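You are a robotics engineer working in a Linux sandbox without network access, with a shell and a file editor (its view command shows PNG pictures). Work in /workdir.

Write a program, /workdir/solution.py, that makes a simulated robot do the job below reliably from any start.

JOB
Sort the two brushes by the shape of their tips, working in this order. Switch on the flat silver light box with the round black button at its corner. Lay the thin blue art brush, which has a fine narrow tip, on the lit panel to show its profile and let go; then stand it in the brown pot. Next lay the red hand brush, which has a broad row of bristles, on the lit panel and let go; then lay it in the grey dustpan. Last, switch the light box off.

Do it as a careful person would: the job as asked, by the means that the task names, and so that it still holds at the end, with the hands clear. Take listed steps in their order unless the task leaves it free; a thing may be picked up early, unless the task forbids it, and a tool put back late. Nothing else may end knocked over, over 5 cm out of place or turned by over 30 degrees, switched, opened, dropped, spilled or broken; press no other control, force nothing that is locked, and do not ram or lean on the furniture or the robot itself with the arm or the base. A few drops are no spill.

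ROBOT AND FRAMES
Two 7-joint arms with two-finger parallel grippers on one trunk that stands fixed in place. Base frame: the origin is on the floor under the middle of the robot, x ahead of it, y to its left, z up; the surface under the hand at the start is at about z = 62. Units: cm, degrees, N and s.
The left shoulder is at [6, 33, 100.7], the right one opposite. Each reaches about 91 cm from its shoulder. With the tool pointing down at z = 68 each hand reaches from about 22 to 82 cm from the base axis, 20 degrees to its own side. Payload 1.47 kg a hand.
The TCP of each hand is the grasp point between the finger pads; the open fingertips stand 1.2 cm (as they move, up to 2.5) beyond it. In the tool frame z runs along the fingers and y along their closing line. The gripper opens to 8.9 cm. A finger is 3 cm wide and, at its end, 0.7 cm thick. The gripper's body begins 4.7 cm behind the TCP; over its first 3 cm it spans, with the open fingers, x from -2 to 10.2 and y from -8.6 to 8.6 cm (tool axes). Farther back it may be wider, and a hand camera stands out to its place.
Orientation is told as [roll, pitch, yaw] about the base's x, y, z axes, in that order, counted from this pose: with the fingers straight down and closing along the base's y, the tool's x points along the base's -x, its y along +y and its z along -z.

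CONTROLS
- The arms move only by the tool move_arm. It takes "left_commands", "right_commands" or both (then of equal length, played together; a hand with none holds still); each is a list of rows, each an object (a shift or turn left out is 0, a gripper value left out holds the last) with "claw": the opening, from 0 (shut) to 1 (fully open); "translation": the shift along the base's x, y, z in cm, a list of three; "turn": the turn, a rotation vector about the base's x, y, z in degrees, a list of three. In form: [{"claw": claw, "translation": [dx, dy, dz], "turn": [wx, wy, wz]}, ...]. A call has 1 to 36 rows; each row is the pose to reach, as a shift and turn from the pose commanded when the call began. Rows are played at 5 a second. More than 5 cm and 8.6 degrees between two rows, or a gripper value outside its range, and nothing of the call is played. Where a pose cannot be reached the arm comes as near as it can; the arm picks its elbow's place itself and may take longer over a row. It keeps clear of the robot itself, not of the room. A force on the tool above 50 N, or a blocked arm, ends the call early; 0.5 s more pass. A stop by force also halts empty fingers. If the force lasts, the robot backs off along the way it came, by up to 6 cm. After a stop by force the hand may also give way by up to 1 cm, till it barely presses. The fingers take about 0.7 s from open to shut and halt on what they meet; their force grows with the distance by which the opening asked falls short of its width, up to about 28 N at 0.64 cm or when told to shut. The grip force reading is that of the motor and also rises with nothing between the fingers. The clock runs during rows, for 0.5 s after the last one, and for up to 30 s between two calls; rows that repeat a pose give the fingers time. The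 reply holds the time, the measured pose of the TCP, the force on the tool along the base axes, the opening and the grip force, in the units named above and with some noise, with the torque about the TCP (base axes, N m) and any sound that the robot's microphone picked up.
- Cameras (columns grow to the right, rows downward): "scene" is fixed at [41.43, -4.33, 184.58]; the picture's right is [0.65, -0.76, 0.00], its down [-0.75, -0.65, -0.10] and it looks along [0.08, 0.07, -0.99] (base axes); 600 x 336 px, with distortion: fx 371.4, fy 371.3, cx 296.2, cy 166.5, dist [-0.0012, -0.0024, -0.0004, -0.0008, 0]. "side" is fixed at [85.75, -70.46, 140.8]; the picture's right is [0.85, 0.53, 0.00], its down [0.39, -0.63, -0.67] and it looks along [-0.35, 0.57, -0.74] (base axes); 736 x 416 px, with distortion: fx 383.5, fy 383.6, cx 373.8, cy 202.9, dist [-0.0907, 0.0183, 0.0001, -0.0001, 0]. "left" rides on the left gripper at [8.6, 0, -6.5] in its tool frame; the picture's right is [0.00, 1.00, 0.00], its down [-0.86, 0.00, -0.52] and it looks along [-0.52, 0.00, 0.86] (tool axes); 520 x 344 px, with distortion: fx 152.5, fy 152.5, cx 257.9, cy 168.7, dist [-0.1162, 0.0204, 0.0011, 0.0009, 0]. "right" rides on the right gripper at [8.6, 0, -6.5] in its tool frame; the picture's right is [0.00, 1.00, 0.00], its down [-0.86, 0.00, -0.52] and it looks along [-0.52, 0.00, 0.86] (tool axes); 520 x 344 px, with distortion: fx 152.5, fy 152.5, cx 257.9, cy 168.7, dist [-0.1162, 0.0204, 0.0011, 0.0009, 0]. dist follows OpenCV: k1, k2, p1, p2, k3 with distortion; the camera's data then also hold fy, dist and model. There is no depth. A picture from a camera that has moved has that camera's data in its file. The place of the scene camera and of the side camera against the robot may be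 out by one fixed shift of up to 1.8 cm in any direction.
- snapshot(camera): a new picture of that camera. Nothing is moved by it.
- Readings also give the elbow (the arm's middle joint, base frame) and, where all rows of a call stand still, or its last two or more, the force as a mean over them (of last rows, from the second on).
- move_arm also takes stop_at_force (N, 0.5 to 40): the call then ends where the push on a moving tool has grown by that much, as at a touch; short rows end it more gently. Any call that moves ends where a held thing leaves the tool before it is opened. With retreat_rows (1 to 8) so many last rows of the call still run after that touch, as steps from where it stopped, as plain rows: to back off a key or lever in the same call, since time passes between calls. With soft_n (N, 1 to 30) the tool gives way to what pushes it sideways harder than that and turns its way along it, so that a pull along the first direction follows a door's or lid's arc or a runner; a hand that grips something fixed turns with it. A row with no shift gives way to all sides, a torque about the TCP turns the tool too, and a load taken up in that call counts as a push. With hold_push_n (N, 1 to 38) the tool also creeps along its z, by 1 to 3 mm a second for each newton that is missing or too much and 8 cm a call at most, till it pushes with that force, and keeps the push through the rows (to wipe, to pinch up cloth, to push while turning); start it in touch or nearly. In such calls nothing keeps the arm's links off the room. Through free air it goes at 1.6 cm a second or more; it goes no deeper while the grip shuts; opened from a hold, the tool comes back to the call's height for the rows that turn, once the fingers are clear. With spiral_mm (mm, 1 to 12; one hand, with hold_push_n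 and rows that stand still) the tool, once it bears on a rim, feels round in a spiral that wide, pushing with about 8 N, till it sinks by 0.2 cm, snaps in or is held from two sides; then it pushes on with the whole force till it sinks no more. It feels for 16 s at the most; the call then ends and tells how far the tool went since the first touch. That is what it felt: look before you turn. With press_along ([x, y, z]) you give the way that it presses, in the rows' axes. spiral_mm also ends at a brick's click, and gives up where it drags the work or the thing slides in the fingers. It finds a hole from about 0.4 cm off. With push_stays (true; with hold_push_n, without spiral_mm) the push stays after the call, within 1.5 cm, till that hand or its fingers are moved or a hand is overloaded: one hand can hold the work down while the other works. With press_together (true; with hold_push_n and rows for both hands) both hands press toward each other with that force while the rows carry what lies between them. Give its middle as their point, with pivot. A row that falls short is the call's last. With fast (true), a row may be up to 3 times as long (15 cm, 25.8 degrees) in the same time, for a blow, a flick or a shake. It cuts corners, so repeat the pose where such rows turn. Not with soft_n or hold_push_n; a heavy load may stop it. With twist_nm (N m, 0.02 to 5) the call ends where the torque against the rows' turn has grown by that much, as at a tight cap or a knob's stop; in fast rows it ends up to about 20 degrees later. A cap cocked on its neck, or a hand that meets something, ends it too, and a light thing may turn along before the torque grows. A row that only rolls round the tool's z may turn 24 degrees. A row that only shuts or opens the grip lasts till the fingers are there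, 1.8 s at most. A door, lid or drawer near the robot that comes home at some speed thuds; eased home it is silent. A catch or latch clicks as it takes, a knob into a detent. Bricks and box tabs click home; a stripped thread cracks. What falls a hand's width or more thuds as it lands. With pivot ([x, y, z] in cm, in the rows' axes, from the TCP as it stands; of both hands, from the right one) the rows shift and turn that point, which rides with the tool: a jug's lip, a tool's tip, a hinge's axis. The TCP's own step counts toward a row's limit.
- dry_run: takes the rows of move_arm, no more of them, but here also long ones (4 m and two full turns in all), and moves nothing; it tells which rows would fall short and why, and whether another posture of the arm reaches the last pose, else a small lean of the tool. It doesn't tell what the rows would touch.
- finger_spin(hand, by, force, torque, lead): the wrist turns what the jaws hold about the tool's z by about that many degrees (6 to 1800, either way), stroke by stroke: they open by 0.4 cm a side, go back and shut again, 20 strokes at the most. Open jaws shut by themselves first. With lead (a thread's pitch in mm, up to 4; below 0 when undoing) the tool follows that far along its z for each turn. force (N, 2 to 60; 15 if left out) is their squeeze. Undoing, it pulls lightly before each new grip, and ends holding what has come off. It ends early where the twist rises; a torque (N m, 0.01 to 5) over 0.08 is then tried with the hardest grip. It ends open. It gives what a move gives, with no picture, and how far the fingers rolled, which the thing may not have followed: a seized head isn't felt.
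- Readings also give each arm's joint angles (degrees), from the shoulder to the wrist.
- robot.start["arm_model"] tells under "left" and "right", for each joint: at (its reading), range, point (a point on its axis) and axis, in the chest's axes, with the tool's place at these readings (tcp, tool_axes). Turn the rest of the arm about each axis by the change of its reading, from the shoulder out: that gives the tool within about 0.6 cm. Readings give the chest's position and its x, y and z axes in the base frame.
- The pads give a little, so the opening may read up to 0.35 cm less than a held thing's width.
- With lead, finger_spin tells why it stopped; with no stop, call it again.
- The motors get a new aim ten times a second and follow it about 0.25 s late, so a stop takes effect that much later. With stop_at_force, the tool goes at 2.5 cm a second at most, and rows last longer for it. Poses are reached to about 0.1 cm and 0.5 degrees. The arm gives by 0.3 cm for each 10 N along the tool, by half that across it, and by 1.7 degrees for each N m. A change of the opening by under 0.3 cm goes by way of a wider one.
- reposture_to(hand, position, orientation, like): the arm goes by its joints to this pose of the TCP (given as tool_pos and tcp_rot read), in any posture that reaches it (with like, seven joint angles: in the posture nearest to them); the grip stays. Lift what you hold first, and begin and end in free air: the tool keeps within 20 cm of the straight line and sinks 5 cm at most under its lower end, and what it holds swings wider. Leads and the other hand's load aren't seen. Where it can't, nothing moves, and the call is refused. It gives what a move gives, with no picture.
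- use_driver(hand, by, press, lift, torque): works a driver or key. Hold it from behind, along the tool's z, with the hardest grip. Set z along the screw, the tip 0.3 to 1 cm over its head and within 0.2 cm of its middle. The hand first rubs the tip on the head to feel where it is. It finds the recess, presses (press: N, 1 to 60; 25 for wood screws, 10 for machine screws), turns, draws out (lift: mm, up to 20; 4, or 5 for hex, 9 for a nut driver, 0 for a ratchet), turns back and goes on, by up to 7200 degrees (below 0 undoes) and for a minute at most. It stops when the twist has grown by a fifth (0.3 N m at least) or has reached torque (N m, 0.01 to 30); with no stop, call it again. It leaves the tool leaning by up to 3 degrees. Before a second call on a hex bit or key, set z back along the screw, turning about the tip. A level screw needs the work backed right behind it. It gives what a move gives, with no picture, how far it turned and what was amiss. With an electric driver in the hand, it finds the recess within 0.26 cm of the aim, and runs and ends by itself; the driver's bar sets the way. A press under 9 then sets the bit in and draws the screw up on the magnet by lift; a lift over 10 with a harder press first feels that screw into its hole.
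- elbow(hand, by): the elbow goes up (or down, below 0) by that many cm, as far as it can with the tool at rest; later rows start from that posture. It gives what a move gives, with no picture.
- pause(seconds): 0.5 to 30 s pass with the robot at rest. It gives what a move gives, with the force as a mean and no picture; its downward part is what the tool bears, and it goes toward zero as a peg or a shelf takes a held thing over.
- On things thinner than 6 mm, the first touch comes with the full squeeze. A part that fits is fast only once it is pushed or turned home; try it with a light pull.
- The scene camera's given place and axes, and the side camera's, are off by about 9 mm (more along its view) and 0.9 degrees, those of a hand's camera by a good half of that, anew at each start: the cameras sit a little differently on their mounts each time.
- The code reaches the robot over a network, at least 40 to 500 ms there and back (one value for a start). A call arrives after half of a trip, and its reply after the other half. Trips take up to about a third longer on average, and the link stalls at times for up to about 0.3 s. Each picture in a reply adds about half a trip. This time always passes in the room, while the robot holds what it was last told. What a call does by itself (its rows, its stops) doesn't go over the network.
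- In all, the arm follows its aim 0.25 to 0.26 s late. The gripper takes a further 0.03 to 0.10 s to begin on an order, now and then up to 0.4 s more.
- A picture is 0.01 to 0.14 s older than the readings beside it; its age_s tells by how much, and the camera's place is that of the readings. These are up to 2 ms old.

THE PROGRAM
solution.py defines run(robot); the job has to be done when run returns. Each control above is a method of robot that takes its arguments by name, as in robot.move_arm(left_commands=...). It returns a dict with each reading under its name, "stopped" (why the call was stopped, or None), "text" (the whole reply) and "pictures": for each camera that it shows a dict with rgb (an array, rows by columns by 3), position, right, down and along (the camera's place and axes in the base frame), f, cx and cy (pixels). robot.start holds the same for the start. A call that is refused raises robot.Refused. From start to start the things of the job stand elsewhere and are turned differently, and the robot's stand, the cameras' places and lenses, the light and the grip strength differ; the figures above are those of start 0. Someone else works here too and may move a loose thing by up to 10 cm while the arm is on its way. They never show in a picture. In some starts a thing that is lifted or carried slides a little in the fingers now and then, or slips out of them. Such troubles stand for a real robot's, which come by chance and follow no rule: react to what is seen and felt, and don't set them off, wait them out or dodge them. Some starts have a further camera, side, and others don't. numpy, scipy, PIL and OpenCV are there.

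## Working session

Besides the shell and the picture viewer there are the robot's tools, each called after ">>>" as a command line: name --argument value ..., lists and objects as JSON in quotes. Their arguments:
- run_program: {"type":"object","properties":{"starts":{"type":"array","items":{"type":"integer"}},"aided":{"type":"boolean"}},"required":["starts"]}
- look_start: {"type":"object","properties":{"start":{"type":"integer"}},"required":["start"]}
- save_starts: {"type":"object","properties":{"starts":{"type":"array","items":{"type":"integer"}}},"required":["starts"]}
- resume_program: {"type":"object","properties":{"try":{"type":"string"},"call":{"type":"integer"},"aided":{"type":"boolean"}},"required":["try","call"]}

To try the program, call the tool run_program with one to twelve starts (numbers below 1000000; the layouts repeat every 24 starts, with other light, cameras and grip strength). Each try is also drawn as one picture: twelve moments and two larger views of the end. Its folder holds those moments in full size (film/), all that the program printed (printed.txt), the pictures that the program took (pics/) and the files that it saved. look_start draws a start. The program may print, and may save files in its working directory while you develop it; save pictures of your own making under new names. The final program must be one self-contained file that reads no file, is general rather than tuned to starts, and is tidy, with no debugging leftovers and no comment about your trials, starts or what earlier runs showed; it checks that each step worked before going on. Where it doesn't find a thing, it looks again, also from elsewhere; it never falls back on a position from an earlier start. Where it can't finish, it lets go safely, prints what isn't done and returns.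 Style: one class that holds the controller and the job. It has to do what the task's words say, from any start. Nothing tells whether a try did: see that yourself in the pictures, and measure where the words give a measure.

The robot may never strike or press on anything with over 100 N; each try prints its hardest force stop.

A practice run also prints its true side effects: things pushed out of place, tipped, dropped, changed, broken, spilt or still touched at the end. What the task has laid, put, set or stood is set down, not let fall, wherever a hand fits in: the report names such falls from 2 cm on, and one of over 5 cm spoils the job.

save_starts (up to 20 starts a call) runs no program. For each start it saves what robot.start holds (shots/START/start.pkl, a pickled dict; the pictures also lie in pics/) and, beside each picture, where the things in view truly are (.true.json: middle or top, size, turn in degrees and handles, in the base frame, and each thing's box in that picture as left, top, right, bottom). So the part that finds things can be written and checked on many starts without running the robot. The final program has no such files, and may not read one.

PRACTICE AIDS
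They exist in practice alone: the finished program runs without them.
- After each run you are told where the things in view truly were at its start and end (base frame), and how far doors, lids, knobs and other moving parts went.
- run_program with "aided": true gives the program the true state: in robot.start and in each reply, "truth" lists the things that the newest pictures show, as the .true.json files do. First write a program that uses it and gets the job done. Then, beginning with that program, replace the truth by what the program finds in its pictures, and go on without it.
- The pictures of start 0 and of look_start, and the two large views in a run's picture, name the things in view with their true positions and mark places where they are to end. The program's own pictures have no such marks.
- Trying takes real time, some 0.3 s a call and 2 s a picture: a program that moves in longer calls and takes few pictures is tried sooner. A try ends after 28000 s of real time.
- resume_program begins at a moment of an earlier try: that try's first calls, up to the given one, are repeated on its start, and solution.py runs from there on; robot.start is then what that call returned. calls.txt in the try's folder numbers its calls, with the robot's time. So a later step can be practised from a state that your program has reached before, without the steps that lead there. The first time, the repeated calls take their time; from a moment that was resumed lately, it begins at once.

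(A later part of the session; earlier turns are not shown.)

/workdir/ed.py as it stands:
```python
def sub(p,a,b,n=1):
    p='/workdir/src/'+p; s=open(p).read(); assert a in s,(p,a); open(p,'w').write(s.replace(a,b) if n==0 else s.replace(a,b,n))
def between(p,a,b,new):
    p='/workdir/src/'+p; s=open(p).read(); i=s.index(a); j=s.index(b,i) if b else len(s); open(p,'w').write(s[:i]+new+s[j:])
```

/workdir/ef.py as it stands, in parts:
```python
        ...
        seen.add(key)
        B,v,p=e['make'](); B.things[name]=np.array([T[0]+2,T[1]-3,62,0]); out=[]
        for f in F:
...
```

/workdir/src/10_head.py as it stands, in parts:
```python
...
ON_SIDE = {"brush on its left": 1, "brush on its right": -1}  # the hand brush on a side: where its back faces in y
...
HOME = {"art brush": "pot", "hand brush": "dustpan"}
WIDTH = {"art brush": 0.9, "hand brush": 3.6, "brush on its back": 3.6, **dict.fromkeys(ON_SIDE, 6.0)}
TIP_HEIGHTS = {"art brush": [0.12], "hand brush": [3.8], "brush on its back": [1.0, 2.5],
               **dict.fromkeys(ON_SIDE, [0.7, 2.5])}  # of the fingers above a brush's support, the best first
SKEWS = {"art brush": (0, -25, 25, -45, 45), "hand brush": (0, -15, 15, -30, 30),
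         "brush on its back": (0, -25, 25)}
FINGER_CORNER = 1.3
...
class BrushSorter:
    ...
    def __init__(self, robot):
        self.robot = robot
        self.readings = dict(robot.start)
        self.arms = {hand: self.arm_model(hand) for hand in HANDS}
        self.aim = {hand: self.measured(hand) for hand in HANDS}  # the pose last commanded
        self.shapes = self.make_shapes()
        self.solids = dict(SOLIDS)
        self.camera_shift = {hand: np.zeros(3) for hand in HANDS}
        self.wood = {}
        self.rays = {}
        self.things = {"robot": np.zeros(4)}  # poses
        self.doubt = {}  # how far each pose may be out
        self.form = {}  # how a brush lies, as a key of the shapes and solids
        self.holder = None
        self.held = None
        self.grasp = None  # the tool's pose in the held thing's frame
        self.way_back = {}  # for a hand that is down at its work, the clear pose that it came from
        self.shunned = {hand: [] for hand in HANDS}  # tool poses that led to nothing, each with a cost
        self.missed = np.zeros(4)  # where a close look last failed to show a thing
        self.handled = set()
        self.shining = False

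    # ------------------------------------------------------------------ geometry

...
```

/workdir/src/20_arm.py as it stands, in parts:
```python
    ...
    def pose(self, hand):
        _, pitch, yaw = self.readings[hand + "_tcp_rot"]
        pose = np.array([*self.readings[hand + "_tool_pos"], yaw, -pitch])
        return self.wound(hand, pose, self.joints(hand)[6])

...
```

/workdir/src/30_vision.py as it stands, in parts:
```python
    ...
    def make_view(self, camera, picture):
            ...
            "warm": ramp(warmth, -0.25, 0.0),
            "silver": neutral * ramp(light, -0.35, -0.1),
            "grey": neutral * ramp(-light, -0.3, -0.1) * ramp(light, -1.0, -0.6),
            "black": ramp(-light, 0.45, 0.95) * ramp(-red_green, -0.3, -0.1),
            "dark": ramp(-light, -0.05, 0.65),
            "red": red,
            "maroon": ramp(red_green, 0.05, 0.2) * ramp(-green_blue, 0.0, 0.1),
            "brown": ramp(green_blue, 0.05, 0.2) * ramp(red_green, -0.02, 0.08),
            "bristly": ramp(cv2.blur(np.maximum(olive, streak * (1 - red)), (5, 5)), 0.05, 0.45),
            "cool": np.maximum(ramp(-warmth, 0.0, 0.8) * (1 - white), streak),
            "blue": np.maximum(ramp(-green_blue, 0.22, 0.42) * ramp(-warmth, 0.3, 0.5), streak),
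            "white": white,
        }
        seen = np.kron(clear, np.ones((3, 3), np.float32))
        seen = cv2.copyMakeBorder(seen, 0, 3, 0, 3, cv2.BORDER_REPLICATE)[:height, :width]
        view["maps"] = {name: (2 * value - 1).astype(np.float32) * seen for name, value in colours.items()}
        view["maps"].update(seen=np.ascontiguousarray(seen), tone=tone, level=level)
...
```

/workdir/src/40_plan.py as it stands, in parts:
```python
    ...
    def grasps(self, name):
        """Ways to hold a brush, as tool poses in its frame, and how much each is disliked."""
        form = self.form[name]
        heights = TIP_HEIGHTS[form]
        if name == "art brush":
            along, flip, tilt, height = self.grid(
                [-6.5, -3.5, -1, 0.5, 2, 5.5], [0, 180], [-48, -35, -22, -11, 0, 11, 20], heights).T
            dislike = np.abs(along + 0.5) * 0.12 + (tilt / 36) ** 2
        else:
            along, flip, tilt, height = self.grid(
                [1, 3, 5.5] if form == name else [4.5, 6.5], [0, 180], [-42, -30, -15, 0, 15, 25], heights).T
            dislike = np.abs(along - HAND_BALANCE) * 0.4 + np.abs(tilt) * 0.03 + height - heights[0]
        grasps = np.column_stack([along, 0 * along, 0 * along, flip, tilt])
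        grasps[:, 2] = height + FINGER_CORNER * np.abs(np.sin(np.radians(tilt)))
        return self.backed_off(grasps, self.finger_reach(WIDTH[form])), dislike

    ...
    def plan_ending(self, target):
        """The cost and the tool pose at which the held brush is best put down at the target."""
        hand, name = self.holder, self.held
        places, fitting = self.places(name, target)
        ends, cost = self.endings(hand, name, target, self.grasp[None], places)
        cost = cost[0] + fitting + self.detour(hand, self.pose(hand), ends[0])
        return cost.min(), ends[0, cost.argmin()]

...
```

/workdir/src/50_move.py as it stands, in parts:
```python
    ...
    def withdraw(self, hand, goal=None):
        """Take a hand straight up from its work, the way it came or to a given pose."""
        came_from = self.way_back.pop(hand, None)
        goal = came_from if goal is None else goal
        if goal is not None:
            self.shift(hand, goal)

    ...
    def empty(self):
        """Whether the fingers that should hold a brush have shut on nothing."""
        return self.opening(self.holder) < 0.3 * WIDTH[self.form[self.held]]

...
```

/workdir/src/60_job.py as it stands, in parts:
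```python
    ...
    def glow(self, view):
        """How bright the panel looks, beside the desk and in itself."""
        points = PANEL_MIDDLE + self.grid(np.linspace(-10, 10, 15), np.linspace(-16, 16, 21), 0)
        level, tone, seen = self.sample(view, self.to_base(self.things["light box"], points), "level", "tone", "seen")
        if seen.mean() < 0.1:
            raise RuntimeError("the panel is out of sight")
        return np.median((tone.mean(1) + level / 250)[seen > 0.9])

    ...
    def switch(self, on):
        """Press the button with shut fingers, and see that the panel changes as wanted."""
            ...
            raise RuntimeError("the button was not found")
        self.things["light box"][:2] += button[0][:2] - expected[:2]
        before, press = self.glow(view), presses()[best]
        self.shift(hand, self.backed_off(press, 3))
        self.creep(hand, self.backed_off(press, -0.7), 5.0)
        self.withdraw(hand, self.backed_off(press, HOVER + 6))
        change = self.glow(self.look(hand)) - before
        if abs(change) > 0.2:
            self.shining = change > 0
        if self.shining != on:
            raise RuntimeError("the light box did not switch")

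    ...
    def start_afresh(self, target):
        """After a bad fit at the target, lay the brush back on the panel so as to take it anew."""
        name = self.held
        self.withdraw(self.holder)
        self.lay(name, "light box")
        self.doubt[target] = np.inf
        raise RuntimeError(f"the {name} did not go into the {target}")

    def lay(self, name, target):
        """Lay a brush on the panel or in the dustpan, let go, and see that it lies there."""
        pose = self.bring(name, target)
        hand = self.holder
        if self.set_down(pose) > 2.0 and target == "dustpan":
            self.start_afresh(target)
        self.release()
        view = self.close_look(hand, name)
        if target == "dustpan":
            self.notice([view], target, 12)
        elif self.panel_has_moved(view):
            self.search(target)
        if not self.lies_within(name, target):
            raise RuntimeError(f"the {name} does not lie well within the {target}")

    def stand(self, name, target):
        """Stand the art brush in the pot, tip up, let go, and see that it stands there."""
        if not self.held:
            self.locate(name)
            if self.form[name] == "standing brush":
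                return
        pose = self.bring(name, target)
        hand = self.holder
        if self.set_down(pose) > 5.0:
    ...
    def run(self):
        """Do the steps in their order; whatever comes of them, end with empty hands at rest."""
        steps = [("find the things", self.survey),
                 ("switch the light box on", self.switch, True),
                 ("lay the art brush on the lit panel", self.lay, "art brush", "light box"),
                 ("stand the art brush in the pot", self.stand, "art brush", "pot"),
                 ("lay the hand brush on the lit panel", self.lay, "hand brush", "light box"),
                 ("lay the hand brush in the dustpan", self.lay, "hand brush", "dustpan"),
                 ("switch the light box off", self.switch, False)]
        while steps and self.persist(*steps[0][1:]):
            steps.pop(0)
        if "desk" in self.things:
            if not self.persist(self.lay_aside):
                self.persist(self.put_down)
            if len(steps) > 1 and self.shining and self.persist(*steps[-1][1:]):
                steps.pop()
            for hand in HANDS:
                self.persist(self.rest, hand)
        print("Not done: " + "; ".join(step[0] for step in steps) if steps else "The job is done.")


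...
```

```bash
cd /workdir && cat > e.py <<'E'
from ed import *
sub('10_head.py','''**dict.fromkeys(ON_SIDE, 6.0)}
TIP_HEIGHTS = {"art brush": [0.12], "hand brush": [3.8], "brush on its back": [1.0, 2.5],
               **dict.fromkeys(ON_SIDE, [0.7, 2.5])}  # of the fingers above a brush's support, the best first
''','''**dict.fromkeys(ON_SIDE, 1.65)}
TIP_HEIGHTS = {"art brush": [0.12], "hand brush": [3.8], "brush on its back": [1.0, 2.5],
               **dict.fromkeys(ON_SIDE, [2.6])}  # of the fingers above a brush's support, the best first
BLOCK_ASIDE = 2.2  # on its side, the hand brush is pinched by its block, which stands proud of the bristles
''')
sub('10_head.py','''        self.shining = False
''','''        self.shining = False
        self.half_glow = None  # between the panel's look when dark and when lit
''')
sub('30_vision.py','''np.maximum(olive, streak * (1 - red))''','''np.maximum(olive * (1 - white), streak * (1 - red))''')
sub('40_plan.py','''        grasps = np.column_stack([along, 0 * along, 0 * along, flip, tilt])
        grasps[:, 2] = height + FINGER_CORNER * np.abs(np.sin(np.radians(tilt)))
''','''        aside = np.full_like(along, BLOCK_ASIDE * ON_SIDE.get(form, 0))
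        height = height + FINGER_CORNER * np.abs(np.sin(np.radians(tilt)))
        grasps = np.column_stack([along, aside, height, flip, tilt])
''')
sub('50_move.py','''< 0.3 * WIDTH[self.form[self.held]]''','''< 0.3 * WIDTH["art brush"]''')
sub('60_job.py','''            self.shining = change > 0
''','''            self.shining, self.half_glow = change > 0, before + change / 2
''')
sub('60_job.py','''        name = self.held
        self.withdraw(self.holder)
''','''        hand, name = self.holder, self.held
        self.withdraw(hand)
        self.shunned[hand].append((self.pose(hand), 1.5))
''')
sub('60_job.py','''let go, and see that it lies there."""''','''let go, and see that it lies there; returns the picture."""''')
sub('60_job.py','''does not lie well within the {target}")
''','''does not lie well within the {target}")
        return view

    def show(self, name):
        """Lay a brush on the lit panel. A brush that slips can fall on the button, so check the light too."""
        self.switch(True)
        if self.glow(self.lay(name, "light box")) < self.half_glow:
            self.shining = False
            raise RuntimeError("the light has gone out")
''')
sub('60_job.py','''self.lay, "art brush", "light box"),''','''self.show, "art brush"),''')
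sub('60_job.py','''self.lay, "hand brush", "light box"),''','''self.show, "hand brush"),''')
E
PYTHONPATH=. python3 e.py; awk 'length>120' src/*.py; ./build.sh slips2; python3 ef.py '045_start4' '045_start22' '045_start46' '045_start33' | awk '{print}' | cut -c1-150 | head -90
```

```text
1601 solution.py
start4 55 tilt 0 0  [ 0.  -0.1 -3.9] 0 [(1.0, 1.0), 0, 0, 0]
start4 64 tilt 90 2  [-0.3 -1.2 -1.8] 1 [(0.65, 1.0), (0.7, 1.0), (1.0, 1.0), (0.64, 0.87)]
start4 67 tilt 90 2  [-0.  -1.2 -1.8] -1 [(0.62, 0.83), 0, (1.0, 1.0), (0.68, 1.0)]
start4 74 tilt 90 2  [-0.2 -1.3 -1.8] -1 [(0.64, 1.0), 0, (0.97, 1.0), (0.71, 1.0)]
start4 77 tilt 90 2  [-0.6 -1.2 -1.8] 1 [(0.6, 1.0), 0, (1.0, 1.0), (0.64, 0.79)]
start4 85 tilt 90 2  [-0.2 -1.2 -1.8] 0 [(0.63, 1.0), 0, (1.0, 1.0), (0.63, 0.86)]
start4 96 tilt 90 2  [ 0.1 -1.3 -1.8] 0 [(0.64, 1.0), 0, (0.97, 1.0), (0.7, 1.0)]
start4 99 tilt 90 2  [-0.4 -1.3 -1.8] 1 [(0.59, 1.0), 0, (1.0, 1.0), (0.65, 0.76)]
start4 109 tilt 90 2  [-0.2 -1.2 -1.8] 1 [(0.65, 1.0), (0.68, 1.0), (1.0, 1.0), (0.65, 0.87)]
start4 112 tilt 90 2  [-0.5 -1.3 -1.8] 1 [(0.58, 1.0), 0, (1.0, 1.0), (0.64, 0.79)]
start4 122 tilt 90 2  [-0.1 -1.5 -1.8] -0 [0, 0, (1.0, 1.0), (0.66, 0.79)]
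start4 128 tilt 90 2  [ 0.2 -1.3 -1.8] -1 [0, 0, (0.97, 1.0), (0.67, 0.79)]
start4 139 tilt 90 2  [-0.5 -1.1 -1.8] -1 [0, 0, (0.71, 1.0), (0.59, 1.0)]
start4 141 tilt 90 2  [ 0.3 -1.3 -1.8] -0 [0, (0.65, 0.87), (0.95, 1.0), (0.71, 1.0)]
start4 144 tilt 90 2  [-0.1 -1.2 -1.8] -0 [0, 0, (0.87, 0.87), (0.63, 0.66)]
start4 148 tilt 90 2  [-0.3 -1.2 -1.8] -2 [(0.51, 0.72), 0, (0.88, 0.9), (0.69, 0.97)]
start4 181 tilt 90 2  [ 0.  -1.  -1.8] 0 [(0.58, 1.0), 0, (0.99, 1.0), (0.68, 1.0)]
start4 185 tilt 90 2  [-0.2 -1.3 -1.8] 1 [0, 0, (0.85, 0.87), (0.61, 0.61)]
start4 189 tilt 90 2  [ 0.1 -1.3 -1.8] -1 [(0.49, 0.79), 0, (0.95, 0.97), (0.69, 1.0)]
start4 221 tilt 83 2  [ 0.3 -1.3 -2.1] -1 [(0.55, 0.72), 0, (0.86, 0.9), (0.63, 0.96)]
start22 8 tilt 0 0  [-0.1 -0.5 -3.9] 1 [(0.99, 1.0), 0, (0.59, 1.0), 0]
start22 16 tilt 0 0  [-0.1 -0.1 -3.9] 0 [(1.0, 1.0), (0.62, 0.87), 0, 0]
start22 59 tilt 0 0  [ 0.3  0.1 -3.9] 0 [(1.0, 1.0), (0.71, 0.94), 0, 0]
start22 71 tilt 90 3  [ 0.3  1.3 -1.8] -0 [(0.62, 0.81), (0.68, 1.0), (0.68, 1.0), (1.0, 1.0)]
start22 78 tilt 104 3  [ 0.5  1.5 -2.3] -1 [(0.63, 1.0), (0.72, 1.0), (0.66, 0.91), (0.97, 1.0)]
start22 80 tilt 104 3  [ 0.4  1.4 -2.3] -2 [(0.62, 0.88), (0.68, 1.0), (0.7, 1.0), (1.0, 1.0)]
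start22 87 tilt 101 3  [ 0.4  1.5 -2.2] -1 [(0.58, 1.0), (0.69, 1.0), (0.65, 0.85), (0.98, 1.0)]
start22 96 tilt 98 3  [ 0.4  1.5 -2.1] 0 [(0.59, 1.0), 0, (0.65, 0.87), (0.99, 1.0)]
start22 98 tilt 98 3  [ 0.3  1.4 -2.1] -1 [(0.62, 0.88), (0.67, 1.0), (0.68, 1.0), (1.0, 1.0)]
start22 105 tilt 90 3  [ 0.1  1.4 -1.8] 1 [(0.57, 1.0), (0.68, 1.0), (0.64, 1.0), (1.0, 1.0)]
start22 107 tilt 90 3  [-0.   1.3 -1.8] 0 [(0.6, 0.88), (0.69, 1.0), (0.68, 1.0), (1.0, 1.0)]
start22 114 tilt 90 3  [ 0.1  1.3 -1.8] 0 [(0.64, 1.0), (0.71, 1.0), (0.65, 0.87), (1.0, 1.0)]
start22 116 tilt 90 3  [-0.   1.2 -1.8] 0 [(0.61, 0.88), (0.68, 1.0), (0.68, 1.0), (1.0, 1.0)]
start22 123 tilt 90 3  [ 0.1  1.3 -1.8] 1 [(0.63, 1.0), (0.71, 1.0), (0.64, 0.84), (1.0, 1.0)]
start22 125 tilt 90 3  [-0.   1.3 -1.8] 1 [(0.63, 0.85), (0.67, 1.0), (0.68, 1.0), (1.0, 1.0)]
start22 133 tilt 90 3  [ 0.1  1.3 -1.8] -0 [(0.63, 1.0), (0.69, 1.0), (0.65, 0.85), (1.0, 1.0)]
start22 135 tilt 90 3  [ 0.2  1.3 -1.8] -0 [(0.61, 0.81), (0.68, 1.0), (0.68, 1.0), (0.99, 1.0)]
start22 142 tilt 98 3  [0.2 1.  0.1] -0 [(0.63, 1.0), (0.7, 1.0), (0.66, 0.81), (0.87, 1.0)]
start22 144 tilt 98 3  [ 2.1  1.4 -2.1] -3 [(0.63, 0.85), (0.7, 1.0), (0.68, 1.0), (0.84, 1.0)]
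start22 148 tilt 98 3  [ 2.   1.4 -2.1] -2 [(0.64, 0.85), (0.7, 1.0), (0.68, 1.0), (0.85, 1.0)]
start46 8 tilt 0 0  [ 0.3 -0.5 -3.9] 0 [(0.99, 1.0), 0, (0.58, 1.0), 0]
start46 11 tilt 0 0  [ 0.2 -0.1 -3.9] -0 [(1.0, 1.0), 0, 0, 0]
start46 53 tilt 0 0  [ 0.3  0.2 -3.9] 0 [(1.0, 1.0), (0.75, 1.0), 0, 0]
start46 65 tilt 106 3  [ 0.4  1.3 -2.3] 0 [(0.65, 0.84), (0.71, 1.0), (0.68, 1.0), (1.0, 1.0)]
start46 75 tilt 90 3  [ 0.2  1.2 -1.8] -0 [(0.49, 0.8), 0, (0.68, 1.0), (0.99, 1.0)]
start46 92 tilt 90 3  [ 0.1  1.3 -1.8] -0 [0, (0.7, 1.0), (0.66, 1.0), (0.99, 1.0)]
start46 94 tilt 90 3  [ 0.3  1.3 -1.8] -1 [0, 0, (0.65, 1.0), (0.97, 1.0)]
start46 104 tilt 90 3  [ 0.5  1.4 -2.2] -0 [(0.61, 1.0), (0.69, 1.0), (0.66, 1.0), (1.0, 1.0)]
start33 22 tilt 0 0  [-1.3 -0.  -3.9] -2 [(0.79, 0.79), 0, 0, 0]
start33 50 tilt 0 0  [ 0.5  0.1 -3.9] -1 [(0.99, 1.0), 0, 0, 0]
start33 59 tilt 90 2  [ 0.2 -0.9 -1.8] 0 [(0.64, 1.0), (0.7, 1.0), (0.99, 1.0), (0.62, 0.91)]
start33 61 tilt 90 2  [ 0.1 -1.  -1.8] -1 [(0.6, 1.0), 0, (1.0, 1.0), (0.63, 0.81)]
start33 68 tilt 90 2  [ 0.2 -1.  -1.8] -1 [(0.64, 1.0), 0, (1.0, 1.0), (0.66, 0.85)]
start33 71 tilt 90 2  [ 0.  -1.  -1.8] -1 [(0.59, 1.0), 0, (1.0, 1.0), (0.64, 0.79)]
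start33 81 tilt 90 2  [ 0.3 -1.2 -1.8] -2 [0, 0, (0.96, 1.0), (0.67, 0.79)]
start33 87 tilt 90 2  [-0.  -1.2 -1.8] -1 [0, 0, (0.97, 1.0), (0.67, 0.81)]
start33 97 tilt 90 2  [-0.  -1.  -1.8] -0 [0, (0.72, 1.0), (0.98, 1.0), (0.63, 0.87)]
start33 99 tilt 90 2  [-0.1 -1.  -1.8] -0 [0, 0, (0.98, 1.0), (0.63, 1.0)]
start33 101 tilt 90 2  [-0.2 -1.  -1.8] -0 [0, 0, (1.0, 1.0), (0.66, 0.84)]
start33 112 tilt 90 2  [-0.3 -0.9 -2.2] 1 [(0.6, 1.0), (0.77, 0.91), (1.0, 1.0), (0.66, 1.0)]
```

```bash
cd /workdir && sed -i "s/B,v,p=e\['make'\](); B.things\[name\]/B,v,p=e['make'](); B.shining=e['call']>20; v=B.make_view(e['camera'],p); B.things[name]/" ef.py && (OMP_NUM_THREADS=1 nohup python3 ef.py '035_*' '045_*' '020_*' '040_start9' > ef.out 2>&1 &) ; sleep 1
```

```text
(no output)
```

>>> run_program --starts '[22,46,9,33,4,19,5,20,21,32,28,43]' --aided true

```text
start 22: the program ran to its end; ended at 469 s after 166 calls; force stops 0; side effects: none; picture: runs/047_start22/film.png
truly, at the start (base frame, cm): light box power button middle [63.0, -11.5, 64.2], slid to -0.0 (shut 0.0, open 0.2); art brush middle [44.6, 10.5, 62.5], turned 84.0 degrees; light box top top [77.9, 5.0, 64.2], turned -90.0 degrees; brush water pot middle [52.5, 38.0, 66.2], turned -135.0 degrees; hand brush middle [51.5, -18.8, 65.9], turned -102.0 degrees; dustpan middle [81.9, -33.8, 65.2], turned -173.0 degrees; cotton rag middle [43.4, -71.4, 80.3], its own corners [[31.5, -60.3, 80.3], [32.0, -81.9, 80.4], [53.9, -81.6, 80.3], [53.5, -60.1, 80.5]], 100% lying open
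truly, at the end (base frame, cm): light box power button middle [63.0, -11.5, 64.2], slid to -0.0 (shut 0.0, open 0.2); art brush middle [52.3, 41.7, 71.9], turned 93.0 degrees; light box top top [77.9, 5.0, 64.2], turned -90.0 degrees; brush water pot middle [52.5, 38.0, 66.2], turned -135.0 degrees; hand brush middle [74.6, -33.8, 65.6], turned -48.0 degrees; dustpan middle [82.1, -34.6, 65.2], turned -177.0 degrees
truly, parts that move: light box power button slides from 0 (shut) to 2 (open) mm: -0 at the start, -0 to 1.4 on the way, -0 at the end; top plan chest drawer slides from 0 (shut) to 613 (open) mm: 0 at the start, 0 to 0 on the way, 0 at the end; second plan chest drawer slides from 0 (shut) to 613 (open) mm: 0 at the start, 0 to 0 on the way, 0 at the end; third plan chest drawer slides from 0 (shut) to 613 (open) mm: 0 at the start, 0 to 0 on the way, 0 at the end; desk lamp switch slides from 0 (shut) to 2 (open) mm: -0 at the start, -0 to -0 on the way, -0 at the end

start 46: the program ran to its end; ended at 379 s after 142 calls; force stops 0; side effects: none; picture: runs/047_start46/film.png
truly, at the start (base frame, cm): light box power button middle [63.0, -11.5, 64.2], slid to -0.0 (shut 0.0, open 0.2); art brush middle [44.6, 10.5, 62.5], turned 84.0 degrees; light box top top [77.9, 5.0, 64.2], turned -90.0 degrees; brush water pot middle [52.5, 38.0, 66.2], turned -135.0 degrees; hand brush middle [51.5, -18.8, 65.9], turned -102.0 degrees; dustpan middle [81.9, -33.8, 65.2], turned -173.0 degrees; light box middle [77.0, 5.0, 63.1], turned -90.0 degrees
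truly, at the end (base frame, cm): light box power button middle [63.0, -11.5, 64.2], slid to -0.0 (shut 0.0, open 0.2); art brush middle [52.1, 41.7, 71.8], turned 96.0 degrees; light box top top [77.9, 5.0, 64.2], turned -90.0 degrees; brush water pot middle [52.5, 38.0, 66.2], turned -135.0 degrees; hand brush middle [72.2, -36.8, 65.6], turned 57.0 degrees; dustpan middle [81.9, -33.8, 65.2], turned -173.0 degrees
truly, parts that move: light box power button slides from 0 (shut) to 2 (open) mm: -0 at the start, -0 to 1.4 on the way, -0 at the end; top plan chest drawer slides from 0 (shut) to 613 (open) mm: 0 at the start, 0 to 0 on the way, 0 at the end; second plan chest drawer slides from 0 (shut) to 613 (open) mm: 0 at the start, 0 to 0 on the way, 0 at the end; third plan chest drawer slides from 0 (shut) to 613 (open) mm: 0 at the start, 0 to 0 on the way, 0 at the end; desk lamp switch slides from 0 (shut) to 2 (open) mm: -0 at the start, -0 to -0 on the way, -0 at the end

start 9: the program ran to its end; ended at 616 s after 191 calls; force stops 0; side effects: hand brush was dropped, not set down; picture: runs/047_start9/film.png
truly, at the start (base frame, cm): light box power button middle [58.0, -6.5, 64.2], slid to -0.0 (shut 0.0, open 0.2); art brush middle [37.5, 4.2, 62.5], turned 90.0 degrees; light box top top [72.9, 10.0, 64.2], turned -90.0 degrees; brush water pot middle [50.9, 49.8, 66.2], turned 131.0 degrees; hand brush middle [46.0, 3.1, 65.9], turned -90.0 degrees; dustpan middle [81.6, -30.4, 65.2], turned 162.0 degrees; paper blending stump middle [66.0, 43.0, 62.7], turned -90.0 degrees; light box middle [72.0, 10.0, 63.1], turned -90.0 degrees; desk lamp middle [80.5, 40.0, 84.8], turned -65.0 degrees; top plan chest drawer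 middle [65.5, 7.0, 53.2], slid to 0.0 (shut 0.0, open 61.3)
truly, at the end (base frame, cm): light box power button middle [58.0, -6.5, 64.2], slid to -0.0 (shut 0.0, open 0.2); art brush middle [51.6, 53.5, 71.8], turned 80.0 degrees; light box top top [72.9, 10.0, 64.2], turned -90.0 degrees; brush water pot middle [50.9, 49.8, 66.2], turned 131.0 degrees; hand brush middle [48.6, 6.7, 64.4], turned -42.0 degrees; dustpan middle [81.6, -30.4, 65.2], turned 162.0 degrees; cotton rag middle [38.5, -66.4, 80.3], its own corners [[26.5, -55.3, 80.3], [27.0, -76.9, 80.4], [48.9, -76.6, 80.3], [48.5, -55.1, 80.5]], 100% lying open
truly, parts that move: light box power button slides from 0 (shut) to 2 (open) mm: -0 at the start, -0 to 1.4 on the way, -0 at the end; top plan chest drawer slides from 0 (shut) to 613 (open) mm: 0 at the start, 0 to 0 on the way, 0 at the end; second plan chest drawer slides from 0 (shut) to 613 (open) mm: 0 at the start, 0 to 0 on the way, 0 at the end; third plan chest drawer slides from 0 (shut) to 613 (open) mm: 0 at the start, 0 to 0 on the way, 0 at the end; fourth plan chest drawer slides from 0 (shut) to 613 (open) mm: 0 at the start, 0 to 0 on the way, 0 at the end; desk lamp switch slides from 0 (shut) to 2 (open) mm: -0 at the start, -0 to -0 on the way, -0 at the end

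start 33: the program ran to its end; ended at 454 s after 172 calls; force stops 0; side effects: none; picture: runs/047_start33/film.png
truly, at the start (base frame, cm): light box power button middle [58.0, -6.5, 64.2], slid to -0.0 (shut 0.0, open 0.2); art brush middle [37.5, 4.2, 62.5], turned 90.0 degrees; light box top top [72.9, 10.0, 64.2], turned -90.0 degrees; brush water pot middle [50.9, 49.8, 66.2], turned 131.0 degrees; hand brush middle [46.0, 3.1, 65.9], turned -90.0 degrees; dustpan middle [81.6, -30.4, 65.2], turned 162.0 degrees; light box middle [72.0, 10.0, 63.1], turned -90.0 degrees; paper blending stump middle [66.0, 43.0, 62.7], turned -90.0 degrees; top plan chest drawer middle [65.5, 7.0, 53.2], slid to 0.0 (shut 0.0, open 61.3)
truly, at the end (base frame, cm): light box power button middle [58.0, -6.5, 64.2], slid to -0.0 (shut 0.0, open 0.2); art brush middle [51.5, 53.5, 71.8], turned 80.0 degrees; light box top top [72.9, 10.0, 64.2], turned -90.0 degrees; brush water pot middle [50.9, 49.8, 66.2], turned 131.0 degrees; hand brush middle [72.1, -27.4, 65.6], turned -57.0 degrees; dustpan middle [81.6, -30.4, 65.2], turned 162.0 degrees
truly, parts that move: light box power button slides from 0 (shut) to 2 (open) mm: -0 at the start, -0 to 1.4 on the way, -0 at the end; top plan chest drawer slides from 0 (shut) to 613 (open) mm: 0 at the start, 0 to 0 on the way, 0 at the end; second plan chest drawer slides from 0 (shut) to 613 (open) mm: 0 at the start, 0 to 0 on the way, 0 at the end; third plan chest drawer slides from 0 (shut) to 613 (open) mm: 0 at the start, 0 to 0 on the way, 0 at the end; fourth plan chest drawer slides from 0 (shut) to 613 (open) mm: 0 at the start, 0 to 0 on the way, 0 at the end; desk lamp switch slides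 from 0 (shut) to 2 (open) mm: -0 at the start, -0 to -0 on the way, -0 at the end

start 4: the program ran to its end; ended at 368 s after 143 calls; force stops 0; side effects: none; picture: runs/047_start4/film.png
truly, at the start (base frame, cm): art brush middle [47.8, 23.1, 62.5], turned -43.0 degrees; light box top top [77.9, 5.0, 64.2], turned -90.0 degrees; brush water pot middle [53.7, 37.9, 66.2], turned -107.0 degrees; hand brush middle [51.0, -1.9, 65.9], turned -90.0 degrees; dustpan middle [57.0, -34.6, 65.2], turned 16.0 degrees
truly, at the end (base frame, cm): art brush middle [53.3, 41.6, 71.9], turned 94.0 degrees; light box top top [77.9, 5.0, 64.2], turned -90.0 degrees; brush water pot middle [53.7, 37.9, 66.2], turned -107.0 degrees; hand brush middle [65.8, -34.9, 64.1], turned 148.0 degrees; dustpan middle [56.7, -34.7, 65.2], turned 17.0 degrees
truly, parts that move: top plan chest drawer slides from 0 (shut) to 613 (open) mm: 0 at the start, 0 to 0 on the way, 0 at the end; second plan chest drawer slides from 0 (shut) to 613 (open) mm: 0 at the start, 0 to 0 on the way, 0 at the end; light box power button slides from 0 (shut) to 2 (open) mm: -0 at the start, -0 to 1.4 on the way, -0 at the end; third plan chest drawer slides from 0 (shut) to 613 (open) mm: 0 at the start, 0 to 0 on the way, 0 at the end; desk lamp switch slides from 0 (shut) to 2 (open) mm: -0 at the start, -0 to -0 on the way, -0 at the end

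start 19: the program ran to its end; ended at 554 s after 182 calls; force stops 0; side effects: none; picture: runs/047_start19/film.png
truly, at the start (base frame, cm): light box power button middle [58.0, -11.5, 64.2], slid to -0.0 (shut 0.0, open 0.2); art brush middle [38.4, 9.2, 62.5], turned -85.0 degrees; light box top top [72.9, 5.0, 64.2], turned -90.0 degrees; brush water pot middle [52.1, 45.0, 66.2], turned 29.0 degrees; hand brush middle [46.0, -1.9, 65.9], turned -90.0 degrees; dustpan middle [78.8, -34.6, 65.2], turned 166.0 degrees; light box middle [72.0, 5.0, 63.1], turned -90.0 degrees; paper blending stump middle [66.0, 38.0, 62.7], turned -90.0 degrees; desk lamp middle [80.5, 35.0, 84.8], turned -65.0 degrees; top plan chest drawer middle [65.5, 2.0, 53.2], slid to 0.0 (shut 0.0, open 61.3)
truly, at the end (base frame, cm): light box power button middle [58.0, -11.5, 64.2], slid to -0.0 (shut 0.0, open 0.2); art brush middle [52.6, 48.7, 71.8], turned 78.0 degrees; light box top top [72.9, 5.0, 64.2], turned -90.0 degrees; brush water pot middle [52.1, 45.0, 66.2], turned 29.0 degrees; hand brush middle [70.2, -35.6, 64.2], turned 47.0 degrees; dustpan middle [78.4, -34.4, 65.2], turned 167.0 degrees
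truly, parts that move: light box power button slides from 0 (shut) to 2 (open) mm: -0 at the start, -0 to 1.3 on the way, -0 at the end; top plan chest drawer slides from 0 (shut) to 613 (open) mm: 0 at the start, 0 to 0 on the way, 0 at the end; second plan chest drawer slides from 0 (shut) to 613 (open) mm: 0 at the start, 0 to 0 on the way, 0 at the end; third plan chest drawer slides from 0 (shut) to 613 (open) mm: 0 at the start, 0 to 0 on the way, 0 at the end; desk lamp switch slides from 0 (shut) to 2 (open) mm: -0 at the start, -0 to -0 on the way, -0 at the end

start 5: the program ran to its end; ended at 412 s after 155 calls; force stops 0; side effects: none; picture: runs/047_start5/film.png
truly, at the start (base frame, cm): light box power button middle [58.0, -6.5, 64.2], slid to -0.0 (shut 0.0, open 0.2); art brush middle [39.4, 19.4, 62.5], turned -84.0 degrees; light box top top [72.9, 10.0, 64.2], turned -90.0 degrees; brush water pot middle [42.5, 41.5, 66.2], turned -96.0 degrees; hand brush middle [45.9, -12.1, 65.9], turned 112.0 degrees; dustpan middle [76.8, -31.7, 65.2], turned 174.0 degrees; light box middle [72.0, 10.0, 63.1], turned -90.0 degrees
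truly, at the end (base frame, cm): light box power button middle [58.0, -6.5, 64.2], slid to -0.0 (shut 0.0, open 0.2); art brush middle [42.8, 45.2, 71.9], turned 89.0 degrees; light box top top [72.9, 10.0, 64.2], turned -90.0 degrees; brush water pot middle [42.5, 41.5, 66.2], turned -96.0 degrees; hand brush middle [67.4, -34.5, 64.2], turned 54.0 degrees; dustpan middle [77.0, -31.8, 65.2], turned 174.0 degrees; cotton rag middle [38.5, -66.4, 80.3], its own corners [[26.5, -55.3, 80.3], [27.0, -76.9, 80.4], [48.9, -76.6, 80.3], [48.5, -55.1, 80.5]], 100% lying open
truly, parts that move: light box power button slides from 0 (shut) to 2 (open) mm: -0 at the start, -0 to 1.2 on the way, -0 at the end; top plan chest drawer slides from 0 (shut) to 613 (open) mm: 0 at the start, 0 to 0 on the way, 0 at the end; second plan chest drawer slides from 0 (shut) to 613 (open) mm: 0 at the start, 0 to 0 on the way, 0 at the end; third plan chest drawer slides from 0 (shut) to 613 (open) mm: 0 at the start, 0 to 0 on the way, 0 at the end; desk lamp switch slides from 0 (shut) to 2 (open) mm: -0 at the start, -0 to -0 on the way, -0 at the end; fourth plan chest drawer slides from 0 (shut) to 613 (open) mm: 0 at the start, 0 to 0 on the way, 0 at the end

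start 20: the program ran to its end; ended at 290 s after 115 calls; force stops 0; side effects: none; picture: runs/047_start20/film.png
truly, at the start (base frame, cm): light box power button middle [58.0, -16.5, 64.2], slid to -0.0 (shut 0.0, open 0.2); art brush middle [43.0, 15.0, 62.5], turned -90.0 degrees; light box top top [72.9, 0.0, 64.2], turned -90.0 degrees; brush water pot middle [54.1, 36.9, 66.2], turned 6.0 degrees; hand brush middle [49.7, -1.3, 65.9], turned -102.0 degrees; dustpan middle [55.1, -41.4, 65.2], turned -8.0 degrees; paper blending stump middle [66.0, 33.0, 62.7], turned -90.0 degrees; light box middle [72.0, 0.0, 63.1], turned -90.0 degrees; desk lamp middle [80.5, 30.0, 84.8], turned -65.0 degrees
truly, at the end (base frame, cm): light box power button middle [58.0, -16.5, 64.2], slid to -0.0 (shut 0.0, open 0.2); art brush middle [56.4, 39.8, 71.9], turned 53.0 degrees; light box top top [72.9, 0.0, 64.2], turned -90.0 degrees; brush water pot middle [54.1, 36.9, 66.2], turned 6.0 degrees; hand brush middle [63.3, -41.1, 65.6], turned -139.0 degrees; dustpan middle [55.1, -41.4, 65.2], turned -8.0 degrees
truly, parts that move: light box power button slides from 0 (shut) to 2 (open) mm: -0 at the start, -0 to 1.5 on the way, -0 at the end; top plan chest drawer slides from 0 (shut) to 613 (open) mm: 0 at the start, 0 to 0 on the way, 0 at the end; second plan chest drawer slides from 0 (shut) to 613 (open) mm: 0 at the start, 0 to 0 on the way, 0 at the end; third plan chest drawer slides from 0 (shut) to 613 (open) mm: 0 at the start, 0 to 0 on the way, 0 at the end; desk lamp switch slides from 0 (shut) to 2 (open) mm: -0 at the start, -0 to -0 on the way, -0 at the end

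start 21: the program ran to its end; ended at 401 s after 152 calls; force stops 0; side effects: none; picture: runs/047_start21/film.png
truly, at the start (base frame, cm): light box power button middle [53.0, -11.5, 64.2], slid to -0.0 (shut 0.0, open 0.2); art brush middle [38.0, 20.0, 62.5], turned -90.0 degrees; light box top top [67.9, 5.0, 64.2], turned -90.0 degrees; brush water pot middle [43.1, 45.0, 66.2], turned 151.0 degrees; hand brush middle [46.9, 12.7, 65.9], turned -93.0 degrees; dustpan middle [49.6, -37.4, 65.2], turned 179.0 degrees; paper blending stump middle [61.0, 38.0, 62.7], turned -90.0 degrees; desk lamp middle [75.5, 35.0, 84.8], turned -65.0 degrees; light box middle [67.0, 5.0, 63.1], turned -90.0 degrees; top plan chest drawer middle [60.5, 2.0, 53.2], slid to 0.0 (shut 0.0, open 61.3)
truly, at the end (base frame, cm): light box power button middle [53.0, -11.5, 64.2], slid to -0.0 (shut 0.0, open 0.2); art brush middle [43.9, 48.6, 71.8], turned 77.0 degrees; light box top top [67.9, 5.0, 64.2], turned -90.0 degrees; brush water pot middle [43.1, 45.0, 66.2], turned 151.0 degrees; hand brush middle [42.1, -35.8, 65.6], turned -50.0 degrees; dustpan middle [49.6, -37.4, 65.2], turned 179.0 degrees
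truly, parts that move: light box power button slides from 0 (shut) to 2 (open) mm: -0 at the start, -0 to 1.4 on the way, -0 at the end; top plan chest drawer slides from 0 (shut) to 613 (open) mm: 0 at the start, 0 to 0 on the way, 0 at the end; second plan chest drawer slides from 0 (shut) to 613 (open) mm: 0 at the start, 0 to 0 on the way, 0 at the end; third plan chest drawer slides from 0 (shut) to 613 (open) mm: 0 at the start, 0 to 0 on the way, 0 at the end; fourth plan chest drawer slides from 0 (shut) to 613 (open) mm: 0 at the start, 0 to 0 on the way, 0 at the end; desk lamp switch slides from 0 (shut) to 2 (open) mm: -0 at the start, -0 to -0 on the way, -0 at the end

start 32: the program ran to its end; ended at 318 s after 122 calls; force stops 0; side effects: none; picture: runs/047_start32/film.png
truly, at the start (base frame, cm): light box power button middle [63.0, -6.5, 64.2], slid to -0.0 (shut 0.0, open 0.2); art brush middle [48.5, 20.3, 62.5], turned -52.0 degrees; light box top top [77.9, 10.0, 64.2], turned -90.0 degrees; brush water pot middle [59.4, 37.4, 66.2], turned -174.0 degrees; hand brush middle [48.1, -6.8, 65.9], turned -92.0 degrees; dustpan middle [71.5, -26.9, 65.2], turned -174.0 degrees; light box middle [77.0, 10.0, 63.1], turned -90.0 degrees
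truly, at the end (base frame, cm): light box power button middle [63.0, -6.5, 64.2], slid to -0.0 (shut 0.0, open 0.2); art brush middle [61.9, 40.1, 71.9], turned 45.0 degrees; light box top top [77.9, 10.0, 64.2], turned -90.0 degrees; brush water pot middle [59.4, 37.4, 66.2], turned -174.0 degrees; hand brush middle [63.9, -27.1, 65.6], turned -44.0 degrees; dustpan middle [71.5, -27.1, 65.2], turned -174.0 degrees; fixative sprayer middle [21.0, -63.0, 91.2], turned 60.0 degrees; cotton rag middle [43.5, -66.4, 80.3], its own corners [[31.5, -55.3, 80.3], [32.0, -76.9, 80.4], [53.9, -76.6, 80.3], [53.5, -55.1, 80.5]], 100% lying open
truly, parts that move: light box power button slides from 0 (shut) to 2 (open) mm: -0 at the start, -0 to 1.3 on the way, -0 at the end; top plan chest drawer slides from 0 (shut) to 613 (open) mm: 0 at the start, 0 to 0 on the way, 0 at the end; second plan chest drawer slides from 0 (shut) to 613 (open) mm: 0 at the start, 0 to 0 on the way, 0 at the end; third plan chest drawer slides from 0 (shut) to 613 (open) mm: 0 at the start, 0 to 0 on the way, 0 at the end; desk lamp switch slides from 0 (shut) to 2 (open) mm: -0 at the start, -0 to -0 on the way, -0 at the end

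start 28: the program ran to its end; ended at 392 s after 148 calls; force stops 0; side effects: none; picture: runs/047_start28/film.png
truly, at the start (base frame, cm): light box power button middle [63.0, -11.5, 64.2], slid to -0.0 (shut 0.0, open 0.2); art brush middle [47.8, 23.1, 62.5], turned -43.0 degrees; light box top top [77.9, 5.0, 64.2], turned -90.0 degrees; brush water pot middle [53.7, 37.9, 66.2], turned -107.0 degrees; hand brush middle [51.0, -1.9, 65.9], turned -90.0 degrees; dustpan middle [57.0, -34.6, 65.2], turned 16.0 degrees; paper blending stump middle [71.0, 38.0, 62.7], turned -90.0 degrees
truly, at the end (base frame, cm): light box power button middle [63.0, -11.5, 64.2], slid to -0.0 (shut 0.0, open 0.2); art brush middle [53.6, 41.6, 71.9], turned 87.0 degrees; light box top top [77.9, 5.0, 64.2], turned -90.0 degrees; brush water pot middle [53.7, 37.9, 66.2], turned -107.0 degrees; hand brush middle [66.3, -36.3, 64.2], turned 137.0 degrees; dustpan middle [57.0, -34.7, 65.2], turned 16.0 degrees
truly, parts that move: light box power button slides from 0 (shut) to 2 (open) mm: -0 at the start, -0 to 1.4 on the way, -0 at the end; top plan chest drawer slides from 0 (shut) to 613 (open) mm: 0 at the start, 0 to 0 on the way, 0 at the end; second plan chest drawer slides from 0 (shut) to 613 (open) mm: 0 at the start, 0 to 0 on the way, 0 at the end; third plan chest drawer slides from 0 (shut) to 613 (open) mm: 0 at the start, 0 to 0 on the way, 0 at the end; desk lamp switch slides from 0 (shut) to 2 (open) mm: -0 at the start, -0 to -0 on the way, -0 at the end

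start 43: the program ran to its end; ended at 344 s after 140 calls; force stops 0; side effects: none; picture: runs/047_start43/film.png
truly, at the start (base frame, cm): light box power button middle [58.0, -11.5, 64.2], slid to -0.0 (shut 0.0, open 0.2); art brush middle [38.4, 9.2, 62.5], turned -85.0 degrees; light box top top [72.9, 5.0, 64.2], turned -90.0 degrees; brush water pot middle [52.1, 45.0, 66.2], turned 29.0 degrees; hand brush middle [46.0, -1.9, 65.9], turned -90.0 degrees; dustpan middle [78.8, -34.6, 65.2], turned 166.0 degrees; light box middle [72.0, 5.0, 63.1], turned -90.0 degrees; paper blending stump middle [66.0, 38.0, 62.7], turned -90.0 degrees
truly, at the end (base frame, cm): art brush middle [52.7, 48.7, 71.8], turned 81.0 degrees; light box top top [72.9, 5.1, 64.2], turned -90.0 degrees; brush water pot middle [52.1, 45.0, 66.2], turned 29.0 degrees; hand brush middle [74.0, -27.1, 66.3], turned -83.0 degrees; dustpan middle [78.8, -34.6, 65.2], turned 166.0 degrees
truly, parts that move: light box power button slides from 0 (shut) to 2 (open) mm: -0 at the start, -0 to 1.4 on the way, -0 at the end; top plan chest drawer slides from 0 (shut) to 613 (open) mm: 0 at the start, 0 to 0 on the way, 0 at the end; second plan chest drawer slides from 0 (shut) to 613 (open) mm: 0 at the start, 0 to 0 on the way, 0 at the end; third plan chest drawer slides from 0 (shut) to 613 (open) mm: 0 at the start, 0 to 0 on the way, 0 at the end; fourth plan chest drawer slides from 0 (shut) to 613 (open) mm: 0 at the start, 0 to 0 on the way, 0 at the end; desk lamp switch slides from 0 (shut) to 2 (open) mm: -0 at the start, -0 to -0 on the way, -0 at the end
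```

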